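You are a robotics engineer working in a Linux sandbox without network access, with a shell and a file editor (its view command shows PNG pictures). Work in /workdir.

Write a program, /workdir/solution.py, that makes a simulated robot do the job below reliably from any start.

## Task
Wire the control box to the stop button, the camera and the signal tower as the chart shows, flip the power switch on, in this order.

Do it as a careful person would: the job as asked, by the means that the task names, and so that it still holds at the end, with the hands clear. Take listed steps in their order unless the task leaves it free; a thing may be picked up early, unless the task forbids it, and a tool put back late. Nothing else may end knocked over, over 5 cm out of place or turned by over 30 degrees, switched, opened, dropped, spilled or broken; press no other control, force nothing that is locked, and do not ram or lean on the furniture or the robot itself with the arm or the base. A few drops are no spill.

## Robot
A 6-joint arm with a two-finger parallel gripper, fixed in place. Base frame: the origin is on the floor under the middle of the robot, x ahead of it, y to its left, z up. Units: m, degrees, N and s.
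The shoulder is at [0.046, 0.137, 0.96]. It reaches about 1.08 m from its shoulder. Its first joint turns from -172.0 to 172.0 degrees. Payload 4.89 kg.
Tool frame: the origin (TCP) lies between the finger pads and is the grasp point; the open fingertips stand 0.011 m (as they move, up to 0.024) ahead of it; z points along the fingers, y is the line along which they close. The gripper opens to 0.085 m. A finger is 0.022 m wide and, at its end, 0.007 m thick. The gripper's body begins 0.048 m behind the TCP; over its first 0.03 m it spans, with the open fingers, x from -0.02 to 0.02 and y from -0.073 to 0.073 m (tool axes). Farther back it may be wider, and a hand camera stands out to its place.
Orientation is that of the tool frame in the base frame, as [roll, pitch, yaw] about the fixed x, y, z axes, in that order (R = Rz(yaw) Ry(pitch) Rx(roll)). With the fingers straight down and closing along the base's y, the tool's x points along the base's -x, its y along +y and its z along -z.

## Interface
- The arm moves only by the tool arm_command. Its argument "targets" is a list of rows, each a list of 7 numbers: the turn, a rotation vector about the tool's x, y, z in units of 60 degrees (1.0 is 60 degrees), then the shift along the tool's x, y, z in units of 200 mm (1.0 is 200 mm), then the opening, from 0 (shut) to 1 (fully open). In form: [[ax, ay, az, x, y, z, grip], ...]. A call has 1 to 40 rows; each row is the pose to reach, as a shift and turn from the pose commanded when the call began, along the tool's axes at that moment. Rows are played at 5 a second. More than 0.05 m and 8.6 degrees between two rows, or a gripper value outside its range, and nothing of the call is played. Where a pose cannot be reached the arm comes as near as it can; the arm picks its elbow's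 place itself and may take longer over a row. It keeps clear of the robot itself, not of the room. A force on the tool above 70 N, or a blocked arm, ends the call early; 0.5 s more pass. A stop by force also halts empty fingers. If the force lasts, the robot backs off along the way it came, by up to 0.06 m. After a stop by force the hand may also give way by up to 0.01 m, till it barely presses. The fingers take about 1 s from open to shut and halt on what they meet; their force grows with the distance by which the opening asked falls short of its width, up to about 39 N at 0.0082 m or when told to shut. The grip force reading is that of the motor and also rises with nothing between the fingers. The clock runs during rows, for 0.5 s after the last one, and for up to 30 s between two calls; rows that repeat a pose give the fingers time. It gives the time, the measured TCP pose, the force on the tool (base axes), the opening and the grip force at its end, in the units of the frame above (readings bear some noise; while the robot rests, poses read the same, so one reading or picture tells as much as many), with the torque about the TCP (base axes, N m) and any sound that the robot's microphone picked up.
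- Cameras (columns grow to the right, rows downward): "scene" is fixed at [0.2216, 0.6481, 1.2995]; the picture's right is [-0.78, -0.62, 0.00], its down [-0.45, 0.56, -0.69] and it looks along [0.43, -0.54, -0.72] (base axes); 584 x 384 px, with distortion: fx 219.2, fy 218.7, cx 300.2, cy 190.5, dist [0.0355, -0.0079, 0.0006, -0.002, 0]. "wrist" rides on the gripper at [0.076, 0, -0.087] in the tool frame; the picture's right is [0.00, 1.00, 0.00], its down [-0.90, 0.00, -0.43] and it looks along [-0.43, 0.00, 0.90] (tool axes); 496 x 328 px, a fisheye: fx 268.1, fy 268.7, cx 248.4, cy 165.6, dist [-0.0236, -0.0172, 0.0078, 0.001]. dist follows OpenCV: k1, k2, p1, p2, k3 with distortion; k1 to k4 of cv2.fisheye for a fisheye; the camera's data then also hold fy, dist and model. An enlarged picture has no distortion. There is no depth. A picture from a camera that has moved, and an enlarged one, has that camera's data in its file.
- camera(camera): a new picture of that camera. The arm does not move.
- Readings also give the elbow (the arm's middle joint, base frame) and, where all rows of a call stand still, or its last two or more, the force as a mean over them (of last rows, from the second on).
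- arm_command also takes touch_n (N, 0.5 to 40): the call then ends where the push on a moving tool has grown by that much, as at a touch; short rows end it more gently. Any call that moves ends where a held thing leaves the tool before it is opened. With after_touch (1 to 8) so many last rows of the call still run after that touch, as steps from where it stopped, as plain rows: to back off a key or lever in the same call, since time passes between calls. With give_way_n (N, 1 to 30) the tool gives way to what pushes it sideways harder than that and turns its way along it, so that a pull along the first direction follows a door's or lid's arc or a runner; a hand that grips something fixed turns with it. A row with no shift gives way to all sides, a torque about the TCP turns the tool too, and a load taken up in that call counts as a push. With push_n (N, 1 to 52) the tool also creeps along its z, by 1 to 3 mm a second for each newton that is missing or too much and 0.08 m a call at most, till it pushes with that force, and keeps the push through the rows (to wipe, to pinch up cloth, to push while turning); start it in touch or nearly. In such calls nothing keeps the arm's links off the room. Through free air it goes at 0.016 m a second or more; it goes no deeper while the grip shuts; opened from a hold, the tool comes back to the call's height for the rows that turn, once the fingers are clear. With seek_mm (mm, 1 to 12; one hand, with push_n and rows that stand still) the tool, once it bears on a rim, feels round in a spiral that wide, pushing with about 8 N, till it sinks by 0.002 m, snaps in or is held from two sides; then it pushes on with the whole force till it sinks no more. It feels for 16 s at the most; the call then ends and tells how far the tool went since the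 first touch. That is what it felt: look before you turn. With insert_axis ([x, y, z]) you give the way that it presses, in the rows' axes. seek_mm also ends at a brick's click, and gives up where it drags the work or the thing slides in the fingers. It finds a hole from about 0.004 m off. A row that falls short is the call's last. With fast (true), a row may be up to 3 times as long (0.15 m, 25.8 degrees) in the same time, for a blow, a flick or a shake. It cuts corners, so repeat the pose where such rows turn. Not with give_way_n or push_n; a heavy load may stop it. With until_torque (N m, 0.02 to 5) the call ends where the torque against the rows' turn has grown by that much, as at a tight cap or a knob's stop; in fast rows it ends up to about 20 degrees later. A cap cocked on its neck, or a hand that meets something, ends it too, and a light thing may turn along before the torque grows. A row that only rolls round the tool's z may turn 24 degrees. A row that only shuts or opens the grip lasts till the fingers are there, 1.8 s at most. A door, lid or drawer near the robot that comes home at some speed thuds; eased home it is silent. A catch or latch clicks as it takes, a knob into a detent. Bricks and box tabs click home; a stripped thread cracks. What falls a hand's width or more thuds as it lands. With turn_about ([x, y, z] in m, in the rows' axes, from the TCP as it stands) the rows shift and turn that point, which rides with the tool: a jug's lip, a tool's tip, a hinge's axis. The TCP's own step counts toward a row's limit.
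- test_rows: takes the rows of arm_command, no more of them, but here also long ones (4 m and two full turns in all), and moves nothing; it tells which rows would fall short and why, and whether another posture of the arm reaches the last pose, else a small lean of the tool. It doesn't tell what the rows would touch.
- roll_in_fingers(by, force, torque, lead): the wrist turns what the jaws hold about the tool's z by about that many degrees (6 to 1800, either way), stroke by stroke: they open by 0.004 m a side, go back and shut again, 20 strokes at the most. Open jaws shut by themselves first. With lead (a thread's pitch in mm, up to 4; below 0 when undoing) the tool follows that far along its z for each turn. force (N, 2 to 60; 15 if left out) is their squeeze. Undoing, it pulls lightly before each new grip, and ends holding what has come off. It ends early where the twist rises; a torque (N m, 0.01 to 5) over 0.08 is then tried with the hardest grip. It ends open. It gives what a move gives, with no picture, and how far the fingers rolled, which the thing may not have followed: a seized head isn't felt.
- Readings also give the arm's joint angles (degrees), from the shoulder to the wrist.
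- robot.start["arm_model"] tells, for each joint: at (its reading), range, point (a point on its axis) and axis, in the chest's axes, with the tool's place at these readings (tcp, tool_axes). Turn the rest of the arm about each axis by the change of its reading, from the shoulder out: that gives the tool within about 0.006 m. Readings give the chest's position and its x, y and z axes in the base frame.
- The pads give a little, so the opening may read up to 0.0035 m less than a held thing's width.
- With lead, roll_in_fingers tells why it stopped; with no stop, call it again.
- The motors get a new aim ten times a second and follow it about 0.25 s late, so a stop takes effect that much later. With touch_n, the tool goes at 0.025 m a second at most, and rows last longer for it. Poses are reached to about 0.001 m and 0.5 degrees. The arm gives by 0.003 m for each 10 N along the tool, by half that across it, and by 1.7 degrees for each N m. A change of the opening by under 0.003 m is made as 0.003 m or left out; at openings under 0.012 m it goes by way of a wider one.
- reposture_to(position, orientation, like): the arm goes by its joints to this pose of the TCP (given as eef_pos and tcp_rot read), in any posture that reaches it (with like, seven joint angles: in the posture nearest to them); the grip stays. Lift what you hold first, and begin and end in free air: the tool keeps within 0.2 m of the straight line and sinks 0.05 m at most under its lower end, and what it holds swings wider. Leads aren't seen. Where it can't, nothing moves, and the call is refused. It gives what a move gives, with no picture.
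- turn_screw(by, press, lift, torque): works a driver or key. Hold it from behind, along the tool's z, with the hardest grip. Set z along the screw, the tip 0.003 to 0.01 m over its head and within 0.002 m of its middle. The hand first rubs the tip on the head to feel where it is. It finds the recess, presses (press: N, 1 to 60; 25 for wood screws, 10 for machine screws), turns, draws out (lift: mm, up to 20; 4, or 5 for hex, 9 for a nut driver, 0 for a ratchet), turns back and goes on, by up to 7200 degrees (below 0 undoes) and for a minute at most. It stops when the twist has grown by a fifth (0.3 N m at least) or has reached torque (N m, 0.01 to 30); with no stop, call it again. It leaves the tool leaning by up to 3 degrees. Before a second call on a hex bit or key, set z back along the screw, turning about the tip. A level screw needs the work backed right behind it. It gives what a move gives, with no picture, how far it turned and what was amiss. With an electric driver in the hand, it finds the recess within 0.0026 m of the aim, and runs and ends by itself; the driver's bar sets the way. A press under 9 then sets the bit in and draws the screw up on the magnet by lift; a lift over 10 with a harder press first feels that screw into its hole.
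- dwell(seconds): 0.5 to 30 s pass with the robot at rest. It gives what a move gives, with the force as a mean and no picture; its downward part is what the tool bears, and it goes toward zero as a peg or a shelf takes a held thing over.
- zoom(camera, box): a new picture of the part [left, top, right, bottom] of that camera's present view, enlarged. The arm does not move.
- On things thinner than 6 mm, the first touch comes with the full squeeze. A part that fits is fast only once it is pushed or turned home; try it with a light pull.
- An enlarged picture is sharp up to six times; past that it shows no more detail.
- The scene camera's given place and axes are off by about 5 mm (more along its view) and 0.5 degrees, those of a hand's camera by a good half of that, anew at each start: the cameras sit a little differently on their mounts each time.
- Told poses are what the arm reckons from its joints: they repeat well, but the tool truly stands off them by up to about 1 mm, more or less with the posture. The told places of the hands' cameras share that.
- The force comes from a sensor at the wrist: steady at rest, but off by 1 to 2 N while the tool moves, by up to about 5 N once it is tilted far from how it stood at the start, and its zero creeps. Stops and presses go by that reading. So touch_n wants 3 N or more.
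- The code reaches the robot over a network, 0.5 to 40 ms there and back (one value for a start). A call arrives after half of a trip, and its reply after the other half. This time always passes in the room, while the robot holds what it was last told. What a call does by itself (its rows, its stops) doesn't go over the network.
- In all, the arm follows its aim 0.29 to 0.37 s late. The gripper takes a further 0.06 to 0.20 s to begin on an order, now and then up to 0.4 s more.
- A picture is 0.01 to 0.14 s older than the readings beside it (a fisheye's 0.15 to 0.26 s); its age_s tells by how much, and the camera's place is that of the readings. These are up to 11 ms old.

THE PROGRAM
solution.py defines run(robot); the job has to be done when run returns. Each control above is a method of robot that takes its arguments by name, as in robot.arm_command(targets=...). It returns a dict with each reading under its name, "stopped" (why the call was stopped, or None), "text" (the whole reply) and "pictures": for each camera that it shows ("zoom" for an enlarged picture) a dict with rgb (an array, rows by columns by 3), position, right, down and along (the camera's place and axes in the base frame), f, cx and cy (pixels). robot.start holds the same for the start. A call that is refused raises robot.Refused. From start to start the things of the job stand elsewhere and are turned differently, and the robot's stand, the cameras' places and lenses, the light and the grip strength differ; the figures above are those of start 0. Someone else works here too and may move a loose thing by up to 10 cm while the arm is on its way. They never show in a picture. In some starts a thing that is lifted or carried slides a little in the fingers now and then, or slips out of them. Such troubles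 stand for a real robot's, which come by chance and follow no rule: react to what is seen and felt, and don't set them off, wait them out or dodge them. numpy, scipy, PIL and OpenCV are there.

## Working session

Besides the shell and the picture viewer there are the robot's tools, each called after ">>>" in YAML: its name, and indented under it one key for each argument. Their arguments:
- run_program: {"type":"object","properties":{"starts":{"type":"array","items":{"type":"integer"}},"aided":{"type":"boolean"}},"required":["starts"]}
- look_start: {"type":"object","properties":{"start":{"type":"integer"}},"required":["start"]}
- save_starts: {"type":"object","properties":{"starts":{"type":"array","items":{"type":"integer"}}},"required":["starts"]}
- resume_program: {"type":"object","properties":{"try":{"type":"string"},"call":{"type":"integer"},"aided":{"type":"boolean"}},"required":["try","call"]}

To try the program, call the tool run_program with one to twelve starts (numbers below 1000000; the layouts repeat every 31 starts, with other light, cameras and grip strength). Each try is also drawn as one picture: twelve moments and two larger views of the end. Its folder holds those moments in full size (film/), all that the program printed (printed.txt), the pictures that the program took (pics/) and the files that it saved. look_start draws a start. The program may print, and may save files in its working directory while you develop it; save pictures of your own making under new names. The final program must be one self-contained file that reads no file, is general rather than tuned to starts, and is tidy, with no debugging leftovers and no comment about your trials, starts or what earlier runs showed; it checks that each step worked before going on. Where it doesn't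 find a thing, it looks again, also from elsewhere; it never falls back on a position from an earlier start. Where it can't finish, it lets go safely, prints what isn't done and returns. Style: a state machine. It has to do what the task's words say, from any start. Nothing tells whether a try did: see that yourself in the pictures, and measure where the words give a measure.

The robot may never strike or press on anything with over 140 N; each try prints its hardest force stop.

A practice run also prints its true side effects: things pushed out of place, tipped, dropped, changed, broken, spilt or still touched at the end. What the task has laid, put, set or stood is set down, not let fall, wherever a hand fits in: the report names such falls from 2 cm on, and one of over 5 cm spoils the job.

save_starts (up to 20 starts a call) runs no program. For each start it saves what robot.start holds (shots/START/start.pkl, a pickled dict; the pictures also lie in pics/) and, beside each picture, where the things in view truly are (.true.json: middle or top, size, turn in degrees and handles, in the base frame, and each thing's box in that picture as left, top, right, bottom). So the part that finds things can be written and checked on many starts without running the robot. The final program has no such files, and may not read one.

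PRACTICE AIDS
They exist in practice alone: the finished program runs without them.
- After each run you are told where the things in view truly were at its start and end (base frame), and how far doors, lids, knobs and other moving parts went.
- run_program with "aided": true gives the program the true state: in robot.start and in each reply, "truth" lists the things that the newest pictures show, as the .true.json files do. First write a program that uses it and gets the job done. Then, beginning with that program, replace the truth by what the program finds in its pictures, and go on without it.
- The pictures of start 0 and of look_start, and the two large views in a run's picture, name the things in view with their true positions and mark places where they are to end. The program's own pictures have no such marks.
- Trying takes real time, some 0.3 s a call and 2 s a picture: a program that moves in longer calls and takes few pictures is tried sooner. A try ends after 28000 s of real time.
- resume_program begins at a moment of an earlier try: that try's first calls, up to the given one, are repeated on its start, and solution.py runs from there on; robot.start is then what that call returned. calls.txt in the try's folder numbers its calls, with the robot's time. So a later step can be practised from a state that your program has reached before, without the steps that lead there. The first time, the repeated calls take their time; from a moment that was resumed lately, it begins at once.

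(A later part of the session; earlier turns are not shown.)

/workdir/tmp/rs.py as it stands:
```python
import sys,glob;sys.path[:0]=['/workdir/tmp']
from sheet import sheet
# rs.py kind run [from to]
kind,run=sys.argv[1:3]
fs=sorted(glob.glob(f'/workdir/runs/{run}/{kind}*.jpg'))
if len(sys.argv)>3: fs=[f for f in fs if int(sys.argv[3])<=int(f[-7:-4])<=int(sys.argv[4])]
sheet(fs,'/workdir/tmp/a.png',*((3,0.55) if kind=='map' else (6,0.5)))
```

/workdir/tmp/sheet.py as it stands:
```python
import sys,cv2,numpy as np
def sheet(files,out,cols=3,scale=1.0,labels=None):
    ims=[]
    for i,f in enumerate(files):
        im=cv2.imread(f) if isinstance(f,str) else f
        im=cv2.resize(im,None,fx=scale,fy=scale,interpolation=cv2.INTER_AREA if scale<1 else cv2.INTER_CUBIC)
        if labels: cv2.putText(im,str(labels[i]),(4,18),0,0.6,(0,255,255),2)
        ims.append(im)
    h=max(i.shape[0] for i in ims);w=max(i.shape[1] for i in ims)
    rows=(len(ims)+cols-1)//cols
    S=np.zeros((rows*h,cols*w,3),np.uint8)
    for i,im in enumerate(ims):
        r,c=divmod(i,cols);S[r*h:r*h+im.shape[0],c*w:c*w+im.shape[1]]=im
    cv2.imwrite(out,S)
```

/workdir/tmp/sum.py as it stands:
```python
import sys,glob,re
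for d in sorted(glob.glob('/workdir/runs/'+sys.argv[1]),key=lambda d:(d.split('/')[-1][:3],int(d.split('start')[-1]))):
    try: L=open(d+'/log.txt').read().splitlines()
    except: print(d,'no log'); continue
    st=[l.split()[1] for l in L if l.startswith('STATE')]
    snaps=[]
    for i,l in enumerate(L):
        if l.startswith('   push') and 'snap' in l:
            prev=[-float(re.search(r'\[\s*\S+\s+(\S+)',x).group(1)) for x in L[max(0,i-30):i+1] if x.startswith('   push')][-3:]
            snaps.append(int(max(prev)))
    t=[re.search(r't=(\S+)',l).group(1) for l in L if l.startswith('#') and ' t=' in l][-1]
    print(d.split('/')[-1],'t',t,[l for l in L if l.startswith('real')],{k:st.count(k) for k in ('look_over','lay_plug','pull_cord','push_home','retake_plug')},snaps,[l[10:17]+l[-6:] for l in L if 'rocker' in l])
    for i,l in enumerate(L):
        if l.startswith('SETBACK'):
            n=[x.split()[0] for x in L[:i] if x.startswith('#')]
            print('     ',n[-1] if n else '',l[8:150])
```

>>> run_program:
  starts: [5,13,3,29,25,9,14,15,19,24,30,23]
  aided: true

```text
start 5: the program ran to its end; ended at 853 s after 342 calls; force stops 0; side effects: none; picture: runs/023_start5/film.png
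truly, at the start (base frame, m): red lead middle [0.663, 0.189, 0.743]; red plug middle [0.522, 0.297, 0.748], turned 52.0 degrees; red plug middle [0.801, 0.079, 0.748], turned -132.0 degrees; blue lead middle [0.717, 0.065, 0.744]; blue plug middle [0.624, 0.248, 0.749], turned 23.0 degrees; blue plug middle [0.818, -0.111, 0.746], turned -153.0 degrees; yellow lead middle [0.66, 0.103, 0.744]; yellow plug middle [0.457, 0.218, 0.747], turned 61.0 degrees; yellow plug middle [0.866, -0.003, 0.747], turned -117.0 degrees; power switch middle [0.797, 0.168, 0.816], turned to -10.0 degrees (shut -10.0, open 10.0)
truly, at the end (base frame, m): red lead middle [0.558, 0.203, 0.761]; red plug middle [0.572, 0.318, 0.78], turned -45.0 degrees; red plug middle [0.661, 0.23, 0.78], turned -45.0 degrees; blue lead middle [0.732, 0.018, 0.76]; blue plug middle [0.733, 0.16, 0.78], turned -45.0 degrees; blue plug middle [0.86, 0.033, 0.78], turned -45.0 degrees; yellow lead middle [0.777, -0.038, 0.763]; yellow plug middle [0.767, 0.123, 0.78], turned 135.0 degrees; yellow plug middle [0.947, -0.057, 0.78], turned 136.0 degrees; power switch middle [0.797, 0.168, 0.816], turned to 10.0 degrees (shut -10.0, open 10.0); wiring chart middle [0.972, 0.24, 0.873], turned -39.0 degrees
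truly, parts that move: power switch turns from -10 (shut) to 10 (open) degrees: -10 at the start, -10 to 10 on the way, 10 at the end
All three leads are wired and the power is on.

start 13: the program ran to its end; ended at 1053 s after 413 calls; force stops 0; side effects: none; picture: runs/023_start13/film.png
truly, at the start (base frame, m): red lead middle [0.521, 0.49, 0.743]; red plug middle [0.343, 0.48, 0.748], turned 93.0 degrees; red plug middle [0.698, 0.499, 0.748], turned -87.0 degrees; blue lead middle [0.507, 0.407, 0.743]; blue plug middle [0.303, 0.399, 0.746], turned 92.0 degrees; blue plug middle [0.711, 0.412, 0.751], turned -86.0 degrees; yellow lead middle [0.702, 0.406, 0.743]; yellow plug middle [0.471, 0.377, 0.747], turned 96.0 degrees; yellow plug middle [0.934, 0.426, 0.747], turned -84.0 degrees; power switch middle [0.545, 0.632, 0.816], turned to -10.0 degrees (shut -10.0, open 10.0)
truly, at the end (base frame, m): red lead middle [0.353, 0.487, 0.763]; red plug middle [0.28, 0.579, 0.78], turned 0.0 degrees; red plug middle [0.405, 0.58, 0.78], turned 0.0 degrees; blue lead middle [0.605, 0.48, 0.759]; blue plug middle [0.505, 0.581, 0.78], turned 0.0 degrees; blue plug middle [0.685, 0.581, 0.78], turned 0.0 degrees; yellow lead middle [0.69, 0.474, 0.759]; yellow plug middle [0.555, 0.579, 0.781], turned -1.0 degrees; yellow plug middle [0.81, 0.579, 0.78], turned 0.0 degrees; power switch middle [0.545, 0.632, 0.816], turned to 10.0 degrees (shut -10.0, open 10.0); wiring chart middle [0.452, 0.857, 0.873], turned 2.0 degrees
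truly, parts that move: power switch turns from -10 (shut) to 10 (open) degrees: -10 at the start, -10 to 10 on the way, 10 at the end
All three leads are wired and the power is on.

start 3: the program ran to its end; ended at 583 s after 252 calls; force stops 0; side effects: none; picture: runs/023_start3/film.png
truly, at the start (base frame, m): red lead middle [0.432, 0.649, 0.743]; red plug middle [0.256, 0.669, 0.748], turned 83.0 degrees; red plug middle [0.609, 0.627, 0.748], turned -97.0 degrees; blue lead middle [0.487, 0.542, 0.743]; blue plug middle [0.284, 0.572, 0.746], turned 81.0 degrees; blue plug middle [0.689, 0.511, 0.746], turned -99.0 degrees; yellow lead middle [0.542, 0.452, 0.743]; yellow plug middle [0.309, 0.456, 0.747], turned 88.0 degrees; yellow plug middle [0.774, 0.442, 0.747], turned -92.0 degrees; power switch middle [0.445, 0.733, 0.816], turned to -10.0 degrees (shut -10.0, open 10.0)
truly, at the end (base frame, m): red lead middle [0.254, 0.588, 0.761]; red plug middle [0.18, 0.68, 0.78], turned 0.0 degrees; red plug middle [0.305, 0.68, 0.78], turned 0.0 degrees; blue lead middle [0.505, 0.58, 0.759]; blue plug middle [0.405, 0.681, 0.78], turned 0.0 degrees; blue plug middle [0.585, 0.681, 0.78], turned 0.0 degrees; yellow lead middle [0.589, 0.572, 0.758]; yellow plug middle [0.455, 0.68, 0.78], turned 0.0 degrees; yellow plug middle [0.71, 0.68, 0.78], turned 0.0 degrees; power switch middle [0.445, 0.733, 0.816], turned to 10.0 degrees (shut -10.0, open 10.0); wiring chart middle [0.506, 0.947, 0.873], turned -3.0 degrees
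truly, parts that move: power switch turns from -10 (shut) to 10 (open) degrees: -10 at the start, -10 to 10 on the way, 10 at the end
All three leads are wired and the power is on.

start 29: the program ran to its end; ended at 2874 s after 1155 calls; force stops 0; side effects: none; picture: runs/023_start29/film.png
truly, at the start (base frame, m): red lead middle [0.429, 0.615, 0.743]; red plug middle [0.253, 0.595, 0.748], turned 96.0 degrees; red plug middle [0.606, 0.634, 0.748], turned -84.0 degrees; blue lead middle [0.492, 0.649, 0.743]; blue plug middle [0.287, 0.643, 0.746], turned 92.0 degrees; blue plug middle [0.696, 0.654, 0.746], turned -88.0 degrees; yellow lead middle [0.633, 0.503, 0.743]; yellow plug middle [0.4, 0.515, 0.747], turned 86.0 degrees; yellow plug middle [0.865, 0.484, 0.747], turned -94.0 degrees; power switch middle [0.495, 0.733, 0.816], turned to -10.0 degrees (shut -10.0, open 10.0)
truly, at the end (base frame, m): red lead middle [0.297, 0.587, 0.764]; red plug middle [0.23, 0.68, 0.78], turned 0.0 degrees; red plug middle [0.355, 0.68, 0.78], turned 1.0 degrees; blue lead middle [0.612, 0.528, 0.75]; blue plug middle [0.414, 0.586, 0.748], turned 15.0 degrees; blue plug middle [0.811, 0.493, 0.748], turned -87.0 degrees; yellow lead middle [0.627, 0.501, 0.744]; yellow plug middle [0.41, 0.448, 0.748], turned 115.0 degrees; yellow plug middle [0.848, 0.456, 0.748], turned -117.0 degrees; power switch middle [0.495, 0.733, 0.816], turned to -10.0 degrees (shut -10.0, open 10.0); wiring chart middle [0.577, 0.923, 0.873], turned 5.0 degrees
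truly, parts that move: power switch turns from -10 (shut) to 10 (open) degrees: -10 at the start, -10 to -10 on the way, -10 at the end
Not done: the blue lead is not in CAM; the blue lead is not in NET; the yellow lead is not in LAMP; the yellow lead is not in IN; the power is not on

start 25: the program ran to its end; ended at 616 s after 264 calls; force stops 0; side effects: none; picture: runs/023_start25/film.png
truly, at the start (base frame, m): red lead middle [0.867, -0.131, 0.743]; red plug middle [1.004, -0.018, 0.748], turned -51.0 degrees; red plug middle [0.729, -0.244, 0.748], turned 129.0 degrees; blue lead middle [0.626, -0.281, 0.743]; blue plug middle [0.716, -0.097, 0.746], turned -26.0 degrees; blue plug middle [0.536, -0.465, 0.746], turned 154.0 degrees; yellow lead middle [0.544, -0.244, 0.743]; yellow plug middle [0.676, -0.052, 0.747], turned -35.0 degrees; yellow plug middle [0.407, -0.432, 0.747], turned 145.0 degrees; power switch middle [0.804, -0.302, 0.816], turned to -10.0 degrees (shut -10.0, open 10.0)
truly, at the end (base frame, m): red lead middle [0.849, -0.053, 0.77]; red plug middle [0.954, -0.078, 0.78], turned 45.0 degrees; red plug middle [0.866, -0.166, 0.78], turned 45.0 degrees; blue lead middle [0.655, -0.237, 0.759]; blue plug middle [0.797, -0.238, 0.78], turned -135.0 degrees; blue plug middle [0.669, -0.365, 0.78], turned -135.0 degrees; yellow lead middle [0.59, -0.291, 0.757]; yellow plug middle [0.76, -0.272, 0.78], turned -135.0 degrees; yellow plug middle [0.58, -0.452, 0.78], turned -135.0 degrees; power switch middle [0.804, -0.302, 0.816], turned to 10.0 degrees (shut -10.0, open 10.0); wiring chart middle [0.892, -0.483, 0.873], turned -140.0 degrees
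truly, parts that move: power switch turns from -10 (shut) to 10 (open) degrees: -10 at the start, -10 to 10 on the way, 10 at the end
All three leads are wired and the power is on.

start 9: the program ran to its end; ended at 642 s after 268 calls; force stops 0; side effects: none; picture: runs/023_start9/film.png
truly, at the start (base frame, m): red lead middle [0.296, 0.667, 0.745]; red plug middle [0.118, 0.679, 0.747], turned 85.0 degrees; red plug middle [0.475, 0.664, 0.748], turned -90.0 degrees; blue lead middle [0.468, 0.634, 0.743]; blue plug middle [0.274, 0.698, 0.746], turned 72.0 degrees; blue plug middle [0.663, 0.569, 0.746], turned -108.0 degrees; yellow lead middle [0.34, 0.607, 0.743]; yellow plug middle [0.11, 0.574, 0.747], turned 97.0 degrees; yellow plug middle [0.571, 0.635, 0.748], turned -83.0 degrees; power switch middle [0.395, 0.783, 0.816], turned to -10.0 degrees (shut -10.0, open 10.0)
truly, at the end (base frame, m): red lead middle [0.204, 0.639, 0.76]; red plug middle [0.13, 0.73, 0.78], turned 0.0 degrees; red plug middle [0.255, 0.73, 0.78], turned 0.0 degrees; blue lead middle [0.455, 0.63, 0.759]; blue plug middle [0.355, 0.731, 0.78], turned 0.0 degrees; blue plug middle [0.535, 0.731, 0.78], turned 0.0 degrees; yellow lead middle [0.539, 0.622, 0.758]; yellow plug middle [0.405, 0.73, 0.78], turned 0.0 degrees; yellow plug middle [0.66, 0.729, 0.781], turned -1.0 degrees; power switch middle [0.395, 0.783, 0.816], turned to 10.0 degrees (shut -10.0, open 10.0); wiring chart middle [0.329, 0.985, 0.873], turned -3.0 degrees
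truly, parts that move: power switch turns from -10 (shut) to 10 (open) degrees: -10 at the start, -10 to 10 on the way, 10 at the end
All three leads are wired and the power is on.

start 14: the program ran to its end; ended at 931 s after 375 calls; force stops 0; side effects: none; picture: runs/023_start14/film.png
truly, at the start (base frame, m): red lead middle [0.46, 0.572, 0.743]; red plug middle [0.287, 0.531, 0.748], turned 103.0 degrees; red plug middle [0.633, 0.61, 0.748], turned -77.0 degrees; blue lead middle [0.595, 0.527, 0.743]; blue plug middle [0.395, 0.482, 0.746], turned 102.0 degrees; blue plug middle [0.794, 0.571, 0.746], turned -78.0 degrees; yellow lead middle [0.6, 0.464, 0.743]; yellow plug middle [0.369, 0.437, 0.747], turned 96.0 degrees; yellow plug middle [0.832, 0.485, 0.747], turned -84.0 degrees; power switch middle [0.545, 0.682, 0.816], turned to -10.0 degrees (shut -10.0, open 10.0)
truly, at the end (base frame, m): red lead middle [0.352, 0.538, 0.761]; red plug middle [0.28, 0.629, 0.78], turned 0.0 degrees; red plug middle [0.405, 0.629, 0.78], turned -1.0 degrees; blue lead middle [0.601, 0.541, 0.758]; blue plug middle [0.505, 0.631, 0.78], turned 0.0 degrees; blue plug middle [0.685, 0.631, 0.78], turned 0.0 degrees; yellow lead middle [0.694, 0.525, 0.756]; yellow plug middle [0.556, 0.629, 0.78], turned 1.0 degrees; yellow plug middle [0.81, 0.629, 0.78], turned -1.0 degrees; power switch middle [0.545, 0.682, 0.816], turned to 10.0 degrees (shut -10.0, open 10.0); wiring chart middle [0.589, 0.869, 0.873], turned -10.0 degrees
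truly, parts that move: power switch turns from -10 (shut) to 10 (open) degrees: -10 at the start, -10 to 10 on the way, 10 at the end
All three leads are wired and the power is on.

start 15: the program ran to its end; ended at 699 s after 289 calls; force stops 0; side effects: none; picture: runs/023_start15/film.png
truly, at the start (base frame, m): red lead middle [0.453, 0.623, 0.743]; red plug middle [0.275, 0.622, 0.748], turned 90.0 degrees; red plug middle [0.631, 0.622, 0.748], turned -90.0 degrees; blue lead middle [0.552, 0.534, 0.743]; blue plug middle [0.349, 0.557, 0.746], turned 84.0 degrees; blue plug middle [0.756, 0.511, 0.746], turned -97.0 degrees; yellow lead middle [0.622, 0.584, 0.744]; yellow plug middle [0.401, 0.512, 0.747], turned 107.0 degrees; yellow plug middle [0.846, 0.648, 0.747], turned -73.0 degrees; power switch middle [0.495, 0.733, 0.816], turned to -10.0 degrees (shut -10.0, open 10.0)
truly, at the end (base frame, m): red lead middle [0.303, 0.588, 0.76]; red plug middle [0.23, 0.68, 0.78], turned 0.0 degrees; red plug middle [0.355, 0.68, 0.78], turned -1.0 degrees; blue lead middle [0.555, 0.58, 0.76]; blue plug middle [0.455, 0.681, 0.78], turned 0.0 degrees; blue plug middle [0.635, 0.681, 0.78], turned 0.0 degrees; yellow lead middle [0.639, 0.572, 0.758]; yellow plug middle [0.505, 0.68, 0.78], turned 0.0 degrees; yellow plug middle [0.76, 0.68, 0.78], turned -1.0 degrees; power switch middle [0.495, 0.733, 0.816], turned to 10.0 degrees (shut -10.0, open 10.0); wiring chart middle [0.548, 0.934, 0.873], turned 4.0 degrees
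truly, parts that move: power switch turns from -10 (shut) to 10 (open) degrees: -10 at the start, -10 to 10 on the way, 10 at the end
All three leads are wired and the power is on.

start 19: the program ran to its end; ended at 651 s after 270 calls; force stops 0; side effects: none; picture: runs/023_start19/film.png
truly, at the start (base frame, m): red lead middle [0.416, 0.502, 0.745]; red plug middle [0.244, 0.459, 0.747], turned 95.0 degrees; red plug middle [0.568, 0.589, 0.748], turned -55.0 degrees; blue lead middle [0.455, 0.526, 0.743]; blue plug middle [0.254, 0.526, 0.746], turned 97.0 degrees; blue plug middle [0.657, 0.512, 0.746], turned -90.0 degrees; yellow lead middle [0.502, 0.559, 0.743]; yellow plug middle [0.271, 0.579, 0.747], turned 84.0 degrees; yellow plug middle [0.733, 0.532, 0.747], turned -96.0 degrees
truly, at the end (base frame, m): red lead middle [0.303, 0.539, 0.76]; red plug middle [0.23, 0.63, 0.78], turned 1.0 degrees; red plug middle [0.355, 0.63, 0.78], turned 0.0 degrees; blue lead middle [0.555, 0.53, 0.759]; blue plug middle [0.455, 0.631, 0.78], turned 0.0 degrees; blue plug middle [0.635, 0.631, 0.78], turned 0.0 degrees; yellow lead middle [0.638, 0.523, 0.758]; yellow plug middle [0.505, 0.63, 0.78], turned 0.0 degrees; yellow plug middle [0.76, 0.63, 0.78], turned 0.0 degrees; power switch middle [0.495, 0.682, 0.816], turned to 10.0 degrees (shut -10.0, open 10.0); wiring chart middle [0.398, 0.875, 0.873], turned 11.0 degrees
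truly, parts that move: power switch turns from -10 (shut) to 10 (open) degrees: -10 at the start, -10 to 10 on the way, 10 at the end
All three leads are wired and the power is on.

start 24: the program ran to its end; ended at 638 s after 280 calls; force stops 0; side effects: none; picture: runs/023_start24/film.png
truly, at the start (base frame, m): red lead middle [0.729, 0.429, 0.743]; red plug middle [0.733, 0.251, 0.748], turned -179.0 degrees; blue lead middle [0.759, 0.161, 0.743]; blue plug middle [0.744, 0.365, 0.746], turned 4.0 degrees; blue plug middle [0.773, -0.043, 0.746], turned -176.0 degrees; yellow lead middle [0.678, 0.133, 0.743]; yellow plug middle [0.678, 0.365, 0.747], turned -1.0 degrees; yellow plug middle [0.671, -0.1, 0.747], turned 179.0 degrees; power switch middle [0.832, 0.305, 0.816], turned to -10.0 degrees (shut -10.0, open 10.0)
truly, at the end (base frame, m): red lead middle [0.688, 0.496, 0.761]; red plug middle [0.78, 0.57, 0.78], turned -90.0 degrees; red plug middle [0.779, 0.445, 0.781], turned -91.0 degrees; blue lead middle [0.68, 0.245, 0.76]; blue plug middle [0.781, 0.345, 0.78], turned -90.0 degrees; blue plug middle [0.781, 0.165, 0.78], turned -90.0 degrees; yellow lead middle [0.672, 0.161, 0.758]; yellow plug middle [0.78, 0.295, 0.78], turned -90.0 degrees; yellow plug middle [0.78, 0.04, 0.78], turned -90.0 degrees; power switch middle [0.832, 0.305, 0.816], turned to 10.0 degrees (shut -10.0, open 10.0); wiring chart middle [1.053, 0.275, 0.873], turned -97.0 degrees
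truly, parts that move: power switch turns from -10 (shut) to 10 (open) degrees: -10 at the start, -10 to 10 on the way, 10 at the end
All three leads are wired and the power is on.

start 30: the program ran to its end; ended at 609 s after 263 calls; force stops 0; side effects: none; picture: runs/023_start30/film.png
truly, at the start (base frame, m): red lead middle [0.363, 0.588, 0.743]; red plug middle [0.185, 0.582, 0.748], turned 92.0 degrees; red plug middle [0.541, 0.593, 0.748], turned -88.0 degrees; blue lead middle [0.493, 0.499, 0.743]; blue plug middle [0.289, 0.487, 0.746], turned 93.0 degrees; blue plug middle [0.697, 0.509, 0.746], turned -87.0 degrees; yellow lead middle [0.47, 0.391, 0.743]; yellow plug middle [0.237, 0.393, 0.747], turned 89.0 degrees; yellow plug middle [0.702, 0.382, 0.747], turned -91.0 degrees; power switch middle [0.395, 0.682, 0.816], turned to -10.0 degrees (shut -10.0, open 10.0)
truly, at the end (base frame, m): red lead middle [0.203, 0.538, 0.763]; red plug middle [0.13, 0.63, 0.78], turned 0.0 degrees; red plug middle [0.255, 0.629, 0.781], turned 1.0 degrees; blue lead middle [0.455, 0.53, 0.76]; blue plug middle [0.355, 0.631, 0.78], turned 0.0 degrees; blue plug middle [0.535, 0.631, 0.78], turned 0.0 degrees; yellow lead middle [0.539, 0.522, 0.758]; yellow plug middle [0.405, 0.629, 0.78], turned 0.0 degrees; yellow plug middle [0.66, 0.629, 0.78], turned -1.0 degrees; power switch middle [0.395, 0.682, 0.816], turned to 10.0 degrees (shut -10.0, open 10.0); wiring chart middle [0.365, 0.88, 0.873], turned 12.0 degrees
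truly, parts that move: power switch turns from -10 (shut) to 10 (open) degrees: -10 at the start, -10 to 10 on the way, 10 at the end
All three leads are wired and the power is on.

start 23: the program ran to its end; ended at 593 s after 253 calls; force stops 0; side effects: none; picture: runs/023_start23/film.png
truly, at the start (base frame, m): red lead middle [0.414, 0.567, 0.743]; red plug middle [0.236, 0.569, 0.748], turned 89.0 degrees; red plug middle [0.591, 0.563, 0.748], turned -91.0 degrees; blue lead middle [0.435, 0.466, 0.743]; blue plug middle [0.236, 0.496, 0.746], turned 85.0 degrees; blue plug middle [0.633, 0.453, 0.746], turned -81.0 degrees; yellow lead middle [0.604, 0.466, 0.744]; yellow plug middle [0.377, 0.415, 0.747], turned 97.0 degrees; yellow plug middle [0.835, 0.495, 0.747], turned -86.0 degrees; power switch middle [0.445, 0.683, 0.816], turned to -10.0 degrees (shut -10.0, open 10.0)
truly, at the end (base frame, m): red lead middle [0.253, 0.538, 0.762]; red plug middle [0.18, 0.63, 0.78], turned 0.0 degrees; red plug middle [0.305, 0.629, 0.781], turned -1.0 degrees; blue lead middle [0.504, 0.53, 0.759]; blue plug middle [0.405, 0.631, 0.78], turned 0.0 degrees; blue plug middle [0.585, 0.631, 0.78], turned 0.0 degrees; yellow lead middle [0.589, 0.522, 0.758]; yellow plug middle [0.455, 0.63, 0.78], turned 0.0 degrees; yellow plug middle [0.71, 0.63, 0.78], turned -1.0 degrees; power switch middle [0.445, 0.683, 0.816], turned to 10.0 degrees (shut -10.0, open 10.0); wiring chart middle [0.405, 0.884, 0.873], turned 12.0 degrees
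truly, parts that move: power switch turns from -10 (shut) to 10 (open) degrees: -10 at the start, -10 to 10 on the way, 10 at the end
All three leads are wired and the power is on.
```

```bash
cd /workdir; python3 tmp/sum.py '023_*' | cut -c1-170; grep -E '^   (map|tug|sure|doubtful|relay)|SETBACK' runs/023_start29/log.txt | sed "s/'//g;s/  */ /g" | cut -c1-170 | head -40; python3 tmp/rs.py map 023_start29 0 290
```

```text
023_start3 t 582.6 ['real 604 pics 45'] {'look_over': 10, 'lay_plug': 2, 'pull_cord': 1, 'push_home': 6, 'retake_plug': 0} [18, 17, 18, 11, 15, 16] ['-0.00347 True']
023_start5 t 853.4 ['real 855 pics 55'] {'look_over': 16, 'lay_plug': 6, 'pull_cord': 3, 'push_home': 6, 'retake_plug': 0} [12, 20, 16, 15, 24, 13] ['-0.00369 True']
023_start9 t 641.4 ['real 638 pics 48'] {'look_over': 11, 'lay_plug': 4, 'pull_cord': 0, 'push_home': 6, 'retake_plug': 0} [22, 11, 10, 14, 17, 18] ['-0.00367 True']
023_start13 t 1052.8 ['real 1046 pics 64'] {'look_over': 20, 'lay_plug': 11, 'pull_cord': 2, 'push_home': 6, 'retake_plug': 0} [18, 15, 8, 14, 22, 15] ['-0.00364 True']
023_start14 t 930.7 ['real 952 pics 60'] {'look_over': 17, 'lay_plug': 9, 'pull_cord': 1, 'push_home': 6, 'retake_plug': 0} [27, 17, 16, 14, 16, 22] ['-0.00373 True']
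023_start15 t 699.1 ['real 687 pics 49'] {'look_over': 12, 'lay_plug': 3, 'pull_cord': 2, 'push_home': 6, 'retake_plug': 0} [18, 18, 18, 17, 18, 16] ['-0.00397 True']
023_start19 t 651.0 ['real 671 pics 48'] {'look_over': 11, 'lay_plug': 4, 'pull_cord': 0, 'push_home': 6, 'retake_plug': 0} [16, 17, 11, 19, 9, 15] ['-0.00377 True']
023_start23 t 593.5 ['real 601 pics 45'] {'look_over': 10, 'lay_plug': 2, 'pull_cord': 1, 'push_home': 6, 'retake_plug': 0} [17, 17, 10, 16, 13, 16] ['-0.00424 True']
023_start24 t 637.6 ['real 640 pics 48'] {'look_over': 11, 'lay_plug': 2, 'pull_cord': 2, 'push_home': 8, 'retake_plug': 0} [17, 17, 18, 18, 20, 19] ['-0.00345 True']
023_start25 t 615.8 ['real 628 pics 46'] {'look_over': 11, 'lay_plug': 2, 'pull_cord': 2, 'push_home': 6, 'retake_plug': 0} [17, 16, 15, 13, 15, 18] ['-0.00366 True']
023_start29 t 2873.7 ['real 2633 pics 148'] {'look_over': 71, 'lay_plug': 63, 'pull_cord': 5, 'push_home': 2, 'retake_plug': 0} [11, 15] []
023_start30 t 608.9 ['real 619 pics 45'] {'look_over': 11, 'lay_plug': 1, 'pull_cord': 3, 'push_home': 6, 'retake_plug': 0} [16, 21, 12, 11, 15, 17] ['-0.00375 True']
 map [] {red: [(-245, -99, -170), (112, -57, 9)], blue: [(-205, -51, 180), (198, -39, 0)], yellow: [(-93, -181, 180), (376, -211, -10)]}
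 map [] {red: [(-243, -101, -170), (112, -59, 9)], blue: [(-205, -51, 180), (198, -39, 0)], yellow: [(-93, -181, 180), (376, -211, -10)]}
 sure 0 firm_grasp [ 0.16 -0.053]
 relay blue [-0.206 -0.052 0.006] [-0.221 -0.187 0.006]
 map [] {red: [(-243, -101, -170), (112, -59, 9)], blue: [(-227, -187, -170), (148, -37, 9)], yellow: [(-93, -181, 180), (376, -211, -10)]}
 sure 0 firm_grasp [ 0.057 -0.122]
 tug blue [-0.042 -0.111 0.024] [-0.112 -0.232 0.024]
 map [] {red: [(-247, -101, -170), (108, -83, 9)], blue: [(-311, -219, 160), (22, -89, 50)], yellow: [(-93, -181, 180), (374, -213, -10)]}
 map [OUT] {red: [(34, -107, 9)], blue: [(-311, -219, 160), (12, -85, 50)], yellow: [(-93, -181, 180), (376, -211, -10)]}
 sure 0 firm_grasp [-0.066 -0.109]
 tug red [-0.051 -0.122 0.024] [-0.151 -0.122 0.024]
 map [OUT] {red: [(-67, -107, 9)], blue: [(-311, -219, 160), (-87, -75, 100)], yellow: [(-95, -179, 170), (376, -211, -10)]}
 sure 0 firm_grasp [ 0.002 -0.108]
 tug red [-0.114 -0.115 0.024] [-0.044 -0.115 0.024]
 map [OUT] {red: [(4, -105, 9)], blue: [(-311, -219, 170), (0, -69, 70)], yellow: [(-93, -181, 180), (376, -211, -10)]}
 sure 0 firm_grasp [-0.066 -0.106]
 tug red [-0.051 -0.116 0.024] [-0.121 -0.116 0.024]
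 map [OUT] {red: [(-61, -99, 40)], blue: [(-315, -219, 150), (-77, -63, 89)], yellow: [(-93, -181, 180), (376, -211, -10)]}
 map [OUT] {red: [(-117, -103, 59)], blue: [(-329, -217, 140), (-129, -33, 89)], yellow: [(-93, -181, 180), (376, -211, -10)]}
 map [OUT] {red: [(-115, -103, 59)], blue: [(-65, -197, -170), (344, -159, 9)], yellow: [(-93, -181, 180), (376, -211, -10)]}
 map [OUT, STOP] {red: [], blue: [(-67, -197, -170), (344, -159, 9)], yellow: [(-93, -181, 180), (376, -211, -10)]}
 map [OUT, STOP] {red: [], blue: [(-65, -197, -170), (344, -159, 9)], yellow: [(-97, -175, 180), (350, -239, 0)]}
 sure 0 firm_grasp [-0.097 -0.14 ]
 tug yellow [-0.022 -0.169 0.024] [-0.022 -0.129 0.024]
 map [OUT, STOP] {red: [], blue: [(-65, -197, -170), (344, -159, 9)], yellow: [(-97, -149, -170), (348, -239, -10)]}
 map [OUT, STOP] {red: [], blue: [(-65, -197, -170), (344, -159, 9)], yellow: [(-79, -247, -160), (356, -241, -19)]}
 map [OUT, STOP] {red: [], blue: [(-53, -159, 180), (346, -159, 19)], yellow: [(-81, -247, -149), (356, -241, -30)]}
 map [OUT, STOP] {red: [], blue: [(-31, -127, 170), (356, -159, 29)], yellow: [(-83, -245, -160), (358, -243, -30)]}
 map [OUT, STOP] {red: [], blue: [(-39, -123, 170), (356, -161, 19)], yellow: [(-83, -247, -149), (358, -243, -30)]}
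 map [OUT, STOP] {red: [], blue: [(-41, -107, 170), (352, -163, 19)], yellow: [(-83, -247, -149), (356, -241, -30)]}
 map [OUT, STOP] {red: [], blue: [(-39, -109, 170), (352, -165, 19)], yellow: [(-83, -247, -149), (356, -241, -30)]}
 map [OUT, STOP] {red: [], blue: [(-35, -109, 160), (356, -165, 19)], yellow: [(-81, -247, -149), (356, -241, -30)]}
 map [OUT, STOP] {red: [], blue: [(-37, -109, 160), (354, -167, 19)], yellow: [(-81, -247, -149), (358, -241, -30)]}
 map [OUT, STOP] {red: [], blue: [(-35, -109, 160), (356, -167, 19)], yellow: [(-83, -247, -149), (358, -241, -30)]}
 map [OUT, STOP] {red: [], blue: [(-39, -107, 160), (354, -169, 19)], yellow: [(-83, -247, -149), (358, -241, -30)]}
 map [OUT, STOP] {red: [], blue: [(-39, -109, 160), (354, -169, 19)], yellow: [(-81, -247, -149), (358, -241, -30)]}
 map [OUT, STOP] {red: [], blue: [(-37, -109, 160), (354, -171, 19)], yellow: [(-81, -247, -149), (358, -241, -30)]}
 map [OUT, STOP] {red: [], blue: [(-37, -109, 160), (356, -171, 19)], yellow: [(-81, -247, -149), (358, -241, -30)]}
 map [OUT, STOP] {red: [], blue: [(-37, -107, 160), (356, -173, 19)], yellow: [(-83, -247, -149), (358, -241, -30)]}
 map [OUT, STOP] {red: [], blue: [(-37, -109, 160), (354, -173, 19)], yellow: [(-83, -247, -149), (358, -241, -30)]}
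```

View /workdir/tmp/a.png

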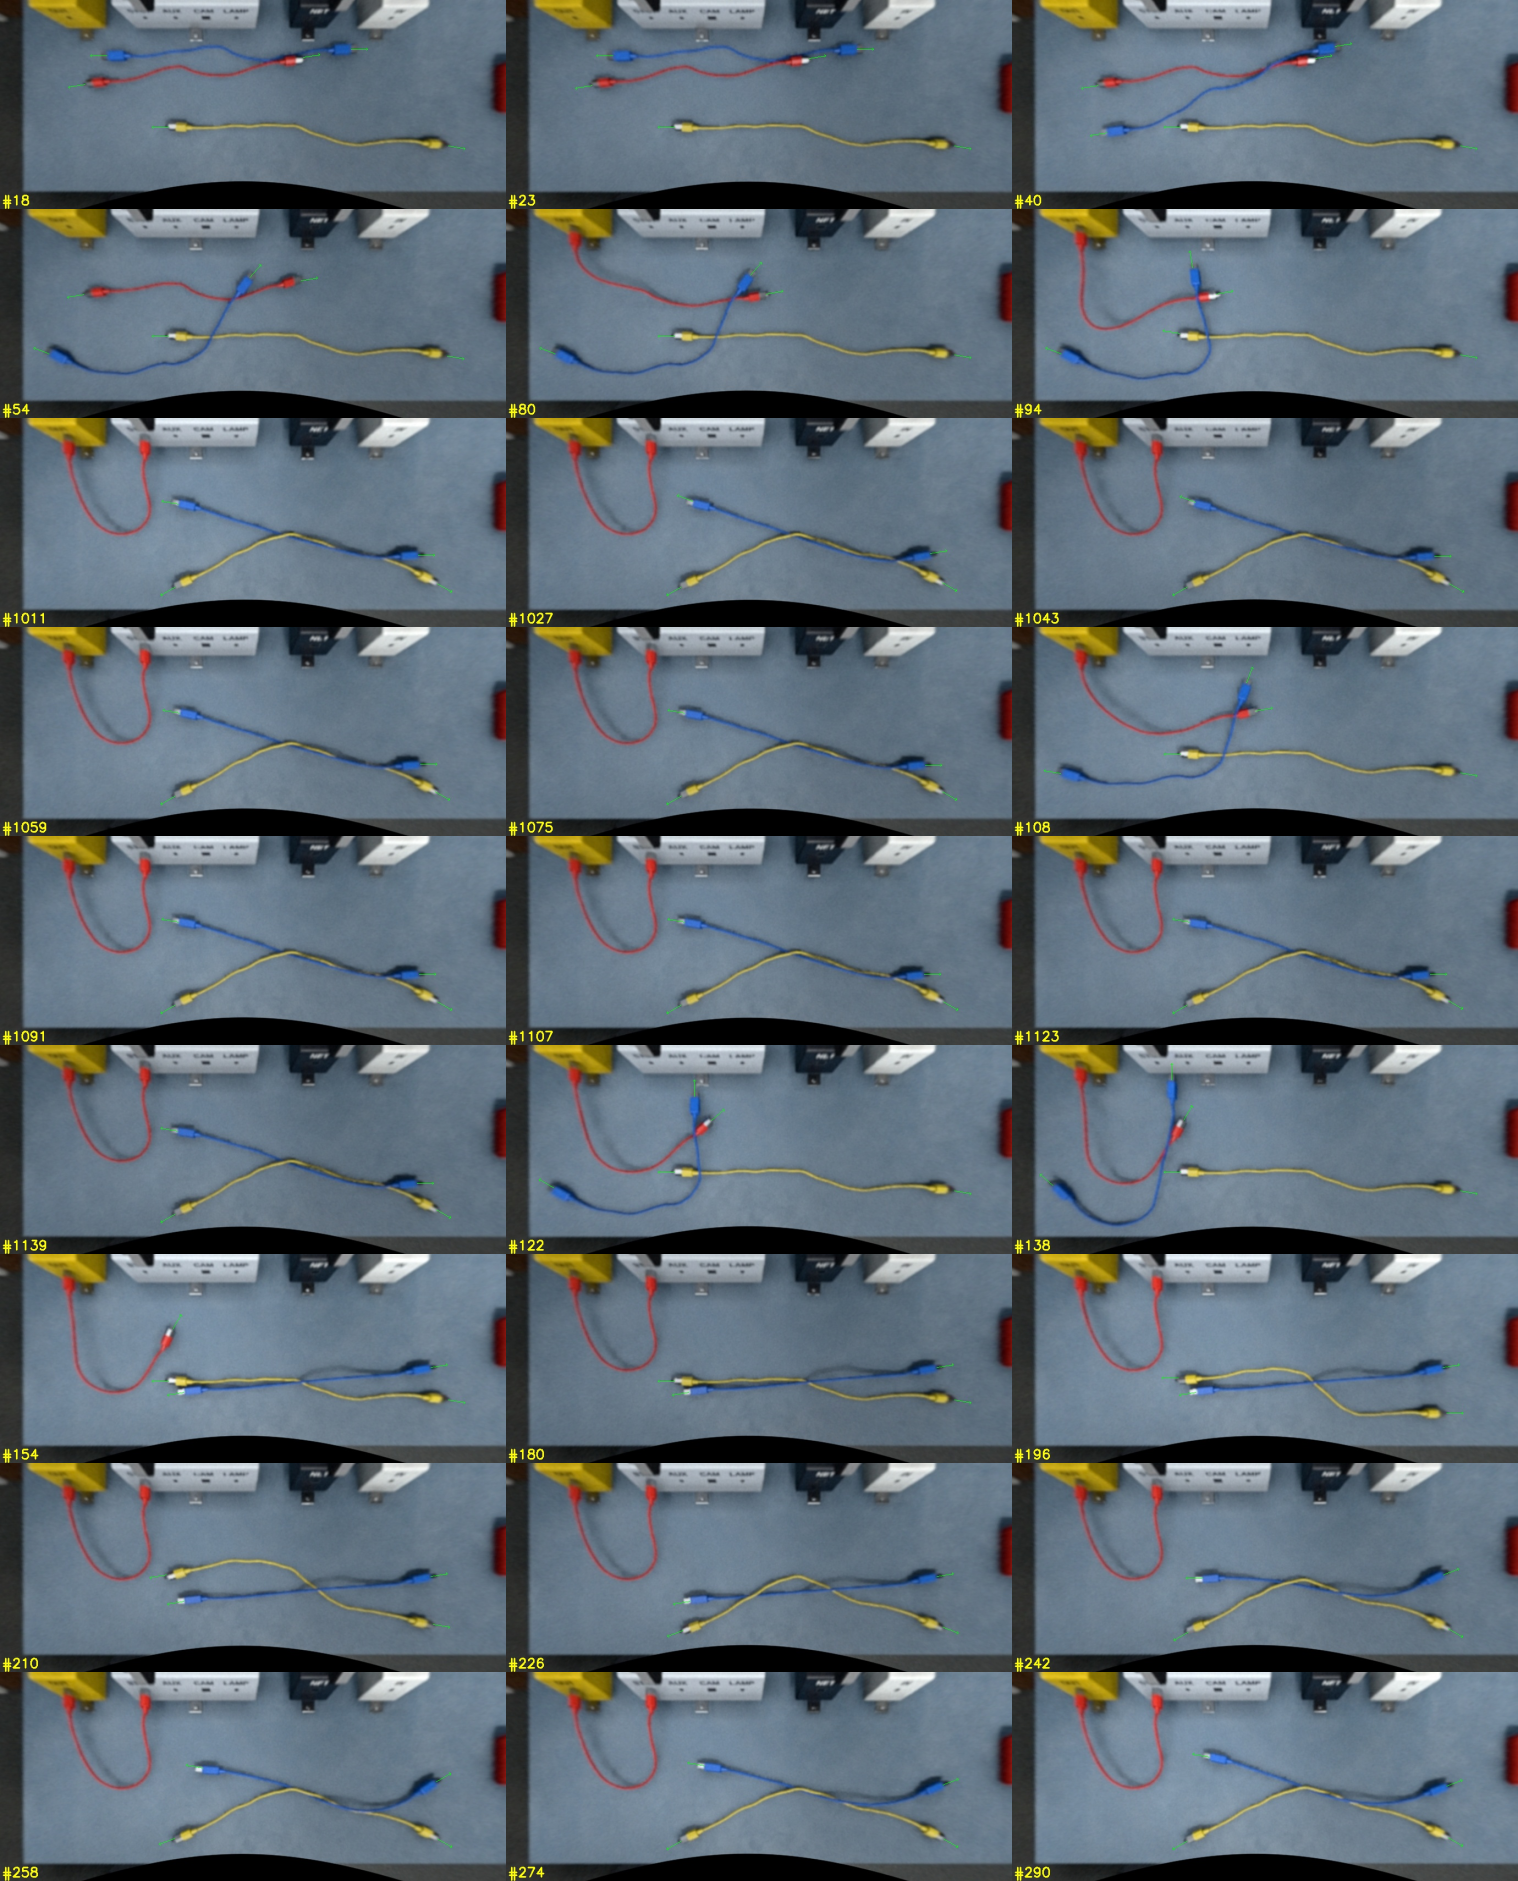

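```bash
cd /workdir; awk '/^#226 /,/^#276 /' runs/023_start29/log.txt | cut -c1-175 | grep -v 'plug?' | head -64; python3 tmp/rs.py fit 023_start29 130 330
```

```text
#226 camera
   map ['OUT', 'STOP'] {'red': [], 'blue': [(-65, -197, -170), (344, -159, 9)], 'yellow': [(-79, -247, -160), (356, -241, -19)]}
STATE choose
STATE plan_grasp
STATE hover_over_plug
#227 t=612.6 rows=4 p=[0.5132, 0.5824, 1.0262] r=[-179.9, -5.5, -90.0] F=[0.61, -0.67, 0.44] w=0.0308 j7=-46.8 el=57.4   
#228 t=616.8 rows=18 p=[0.4355, 0.498, 0.8262] r=[-179.9, 20.0, 10.1] F=[0.49, -2.11, 0.77] w=0.0308 j7=-154.5 el=87.4   
#229 zoom
   fit blue 0.8 [ -65.2 -196.4    6.8] -174.5 moved [-1.1 -1.5  0.3] TRUE-est [-2.1  0.2  0.8] dh=102.5 tilt=90 pitch=4.6
STATE take_plug
#230 t=618.1 rows=2 p=[0.4358, 0.499, 0.7964] r=[-180.0, 20.0, 5.8] F=[0.5, -2.1, 1.1] w=0.0308 j7=-150.8 el=89.1   
#231 t=619.4 rows=2 p=[0.4358, 0.4987, 0.7785] r=[-179.9, 20.0, 5.8] F=[0.5, -2.2, 0.8] w=0.0308 j7=-150.8 el=89.7   
#232 t=621.7 rows=8 p=[0.4359, 0.4989, 0.7659] r=[-179.9, 20.0, 5.8] F=[0.9, -2.6, 0.9] w=0.0308 j7=-150.8 el=90.0  stopped in row 8: the force on the tool changed by as much 
   short -0.8
#233 t=622.6 rows=1 p=[0.4359, 0.4989, 0.7659] r=[-179.9, 20.0, 5.8] F=[0.8, -2.5, 0.8] w=0.0308 j7=-150.8 el=90.0   
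#234 t=625.0 rows=4 p=[0.4359, 0.499, 0.7669] r=[-179.9, 20.0, 5.8] F=[0.88, -2.19, 1.8] w=0.0127 j7=-150.8 el=90.0   
STATE lay_plug
#235 t=629.2 rows=6 p=[0.4461, 0.5356, 0.8122] r=[-179.9, 20.0, 5.8] F=[0.5, -2.4, 0.3] w=0.0127 j7=-148.9 el=81.5   
#236 t=631.2 rows=4 p=[0.4465, 0.5354, 0.779] r=[-179.9, 20.0, 5.8] F=[0.9, -2.5, 0.6] w=0.0127 j7=-149.0 el=82.5   
#237 t=633.2 rows=7 p=[0.4461, 0.5357, 0.7668] r=[-179.9, 20.0, 5.8] F=[0.5, -2.3, 2.7] w=0.0127 j7=-149.0 el=82.8   
#238 t=634.9 rows=4 p=[0.4463, 0.5359, 0.7664] r=[-179.9, 20.0, 5.8] F=[0.93, -1.16, 3.02] w=0.0249 j7=-149.0 el=82.8   
STATE look_over
#239 t=638.6 rows=5 p=[0.4462, 0.5353, 0.83] r=[-179.9, 20.0, 5.8] F=[0.75, -2.44, 0.43] w=0.0249 j7=-149.0 el=80.8   
#240 t=648.6 rows=18 p=[0.5141, 0.5821, 1.026] r=[180.0, -5.6, -89.8] F=[0.33, -0.59, 0.16] w=0.0249 j7=-47.0 el=57.2   
#241 t=650.8 rows=4 p=[0.5141, 0.5822, 1.0261] r=[180.0, -5.6, -89.8] F=[0.27, -0.58, 0.11] w=0.0851 j7=-47.0 el=57.2   
#242 camera
   map ['OUT', 'STOP'] {'red': [], 'blue': [(-53, -159, 180), (346, -159, 19)], 'yellow': [(-81, -247, -149), (356, -241, -30)]}
STATE choose
STATE plan_grasp
STATE hover_over_plug
#243 t=654.2 rows=4 p=[0.5141, 0.5822, 1.0261] r=[180.0, -5.6, -89.8] F=[0.25, -0.58, 0.06] w=0.0312 j7=-47.0 el=57.2   
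#244 t=658.2 rows=17 p=[0.4473, 0.5348, 0.8266] r=[179.9, 20.0, -0.1] F=[0.88, -2.05, 0.73] w=0.0312 j7=-143.7 el=82.3   
#245 zoom
   fit blue 0.79 [ -54.9 -161.7    6.9] -174.3 moved [0.9 1.7 0.4] TRUE-est [-2.  -2.1  0.6] dh=4.3 tilt=90 pitch=5.1
STATE take_plug
#246 t=659.5 rows=2 p=[0.4463, 0.5343, 0.7972] r=[179.9, 20.0, 5.5] F=[1.2, -2.2, 0.6] w=0.0312 j7=-148.7 el=82.2   
#247 t=660.9 rows=2 p=[0.4462, 0.5341, 0.779] r=[179.9, 20.0, 5.5] F=[0.7, -2.0, 1.0] w=0.0312 j7=-148.7 el=82.7   
#248 t=663.2 rows=8 p=[0.4466, 0.5344, 0.766] r=[179.9, 20.0, 5.5] F=[1.0, -2.3, 1.3] w=0.0312 j7=-148.7 el=83.0  stopped in row 8: the force on the tool changed by as much as
   short -0.7
#249 t=664.1 rows=1 p=[0.4465, 0.5344, 0.766] r=[179.9, 20.0, 5.5] F=[1.3, -2.2, 1.0] w=0.0312 j7=-148.7 el=83.0   
#250 t=666.1 rows=4 p=[0.4464, 0.5344, 0.7672] r=[179.9, 20.0, 5.5] F=[0.85, -2.4, 0.68] w=0.0127 j7=-148.7 el=83.0   
STATE lay_plug
#251 t=670.4 rows=7 p=[0.4711, 0.567, 0.812] r=[179.9, 20.0, 5.5] F=[0.7, -2.3, 0.5] w=0.0127 j7=-147.9 el=72.4   
#252 t=672.4 rows=4 p=[0.471, 0.5668, 0.7798] r=[179.9, 20.0, 5.5] F=[0.6, -2.8, 0.9] w=0.0127 j7=-147.9 el=73.6   
#253 t=674.4 rows=7 p=[0.4709, 0.5667, 0.7672] r=[179.9, 20.0, 5.5] F=[0.1, -2.3, 2.0] w=0.0127 j7=-147.9 el=73.9   
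#254 t=676.5 rows=4 p=[0.471, 0.5666, 0.7668] r=[179.9, 20.0, 5.5] F=[0.27, -2.46, 1.52] w=0.0249 j7=-147.9 el=73.9   
STATE look_over
#255 t=680.1 rows=5 p=[0.4707, 0.5664, 0.8302] r=[179.9, 20.0, 5.5] F=[0.65, -2.71, 0.42] w=0.0249 j7=-147.9 el=71.8   
#256 t=689.6 rows=18 p=[0.5135, 0.5824, 1.0266] r=[-179.8, -5.2, -90.0] F=[0.41, -0.77, 0.11] w=0.0249 j7=-47.0 el=57.7   
#257 t=691.9 rows=4 p=[0.5135, 0.5821, 1.0267] r=[-179.8, -5.5, -90.0] F=[0.32, -0.71, -0.01] w=0.0851 j7=-46.9 el=57.5   
#258 camera
   map ['OUT', 'STOP'] {'red': [], 'blue': [(-31, -127, 170), (356, -159, 29)], 'yellow': [(-83, -245, -160), (358, -243, -30)]}
STATE choose
STATE plan_grasp
STATE hover_over_plug
#259 t=695.2 rows=4 p=[0.5135, 0.5821, 1.0267] r=[-179.8, -5.5, -90.0] F=[0.33, -0.67, -0.02] w=0.0308 j7=-46.9 el=57.5   
#260 t=699.0 rows=16 p=[0.4692, 0.5655, 0.8263] r=[179.9, 20.2, -10.0] F=[0.87, -1.77, 0.58] w=0.0308 j7=-134.0 el=76.9   
#261 zoom
   fit blue 0.83 [ -33.8 -128.3    6.8] 175.4 moved [1.7 0.6 0.3] TRUE-est [-1.8  0.9  0.7] dh=-23.5 tilt=90 pitch=6.2
STATE take_plug
#262 t=700.3 rows=2 p=[0.4677, 0.5668, 0.797] r=[180.0, 20.2, -4.5] F=[0.8, -2.7, 0.8] w=0.0308 j7=-138.9 el=76.3   
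#263 t=701.6 rows=2 p=[0.4675, 0.566, 0.7787] r=[179.9, 20.2, -4.5] F=[0.3, -2.0, 0.9] w=0.0308 j7=-138.9 el=77.0   
#264 t=704.1 rows=8 p=[0.4675, 0.5663, 0.766] r=[180.0, 20.2, -4.5] F=[0.8, -2.0, 1.1] w=0.0308 j7=-138.9 el=77.3  stopped in row 8: the force on the tool changed by as much a
   short -0.7
```

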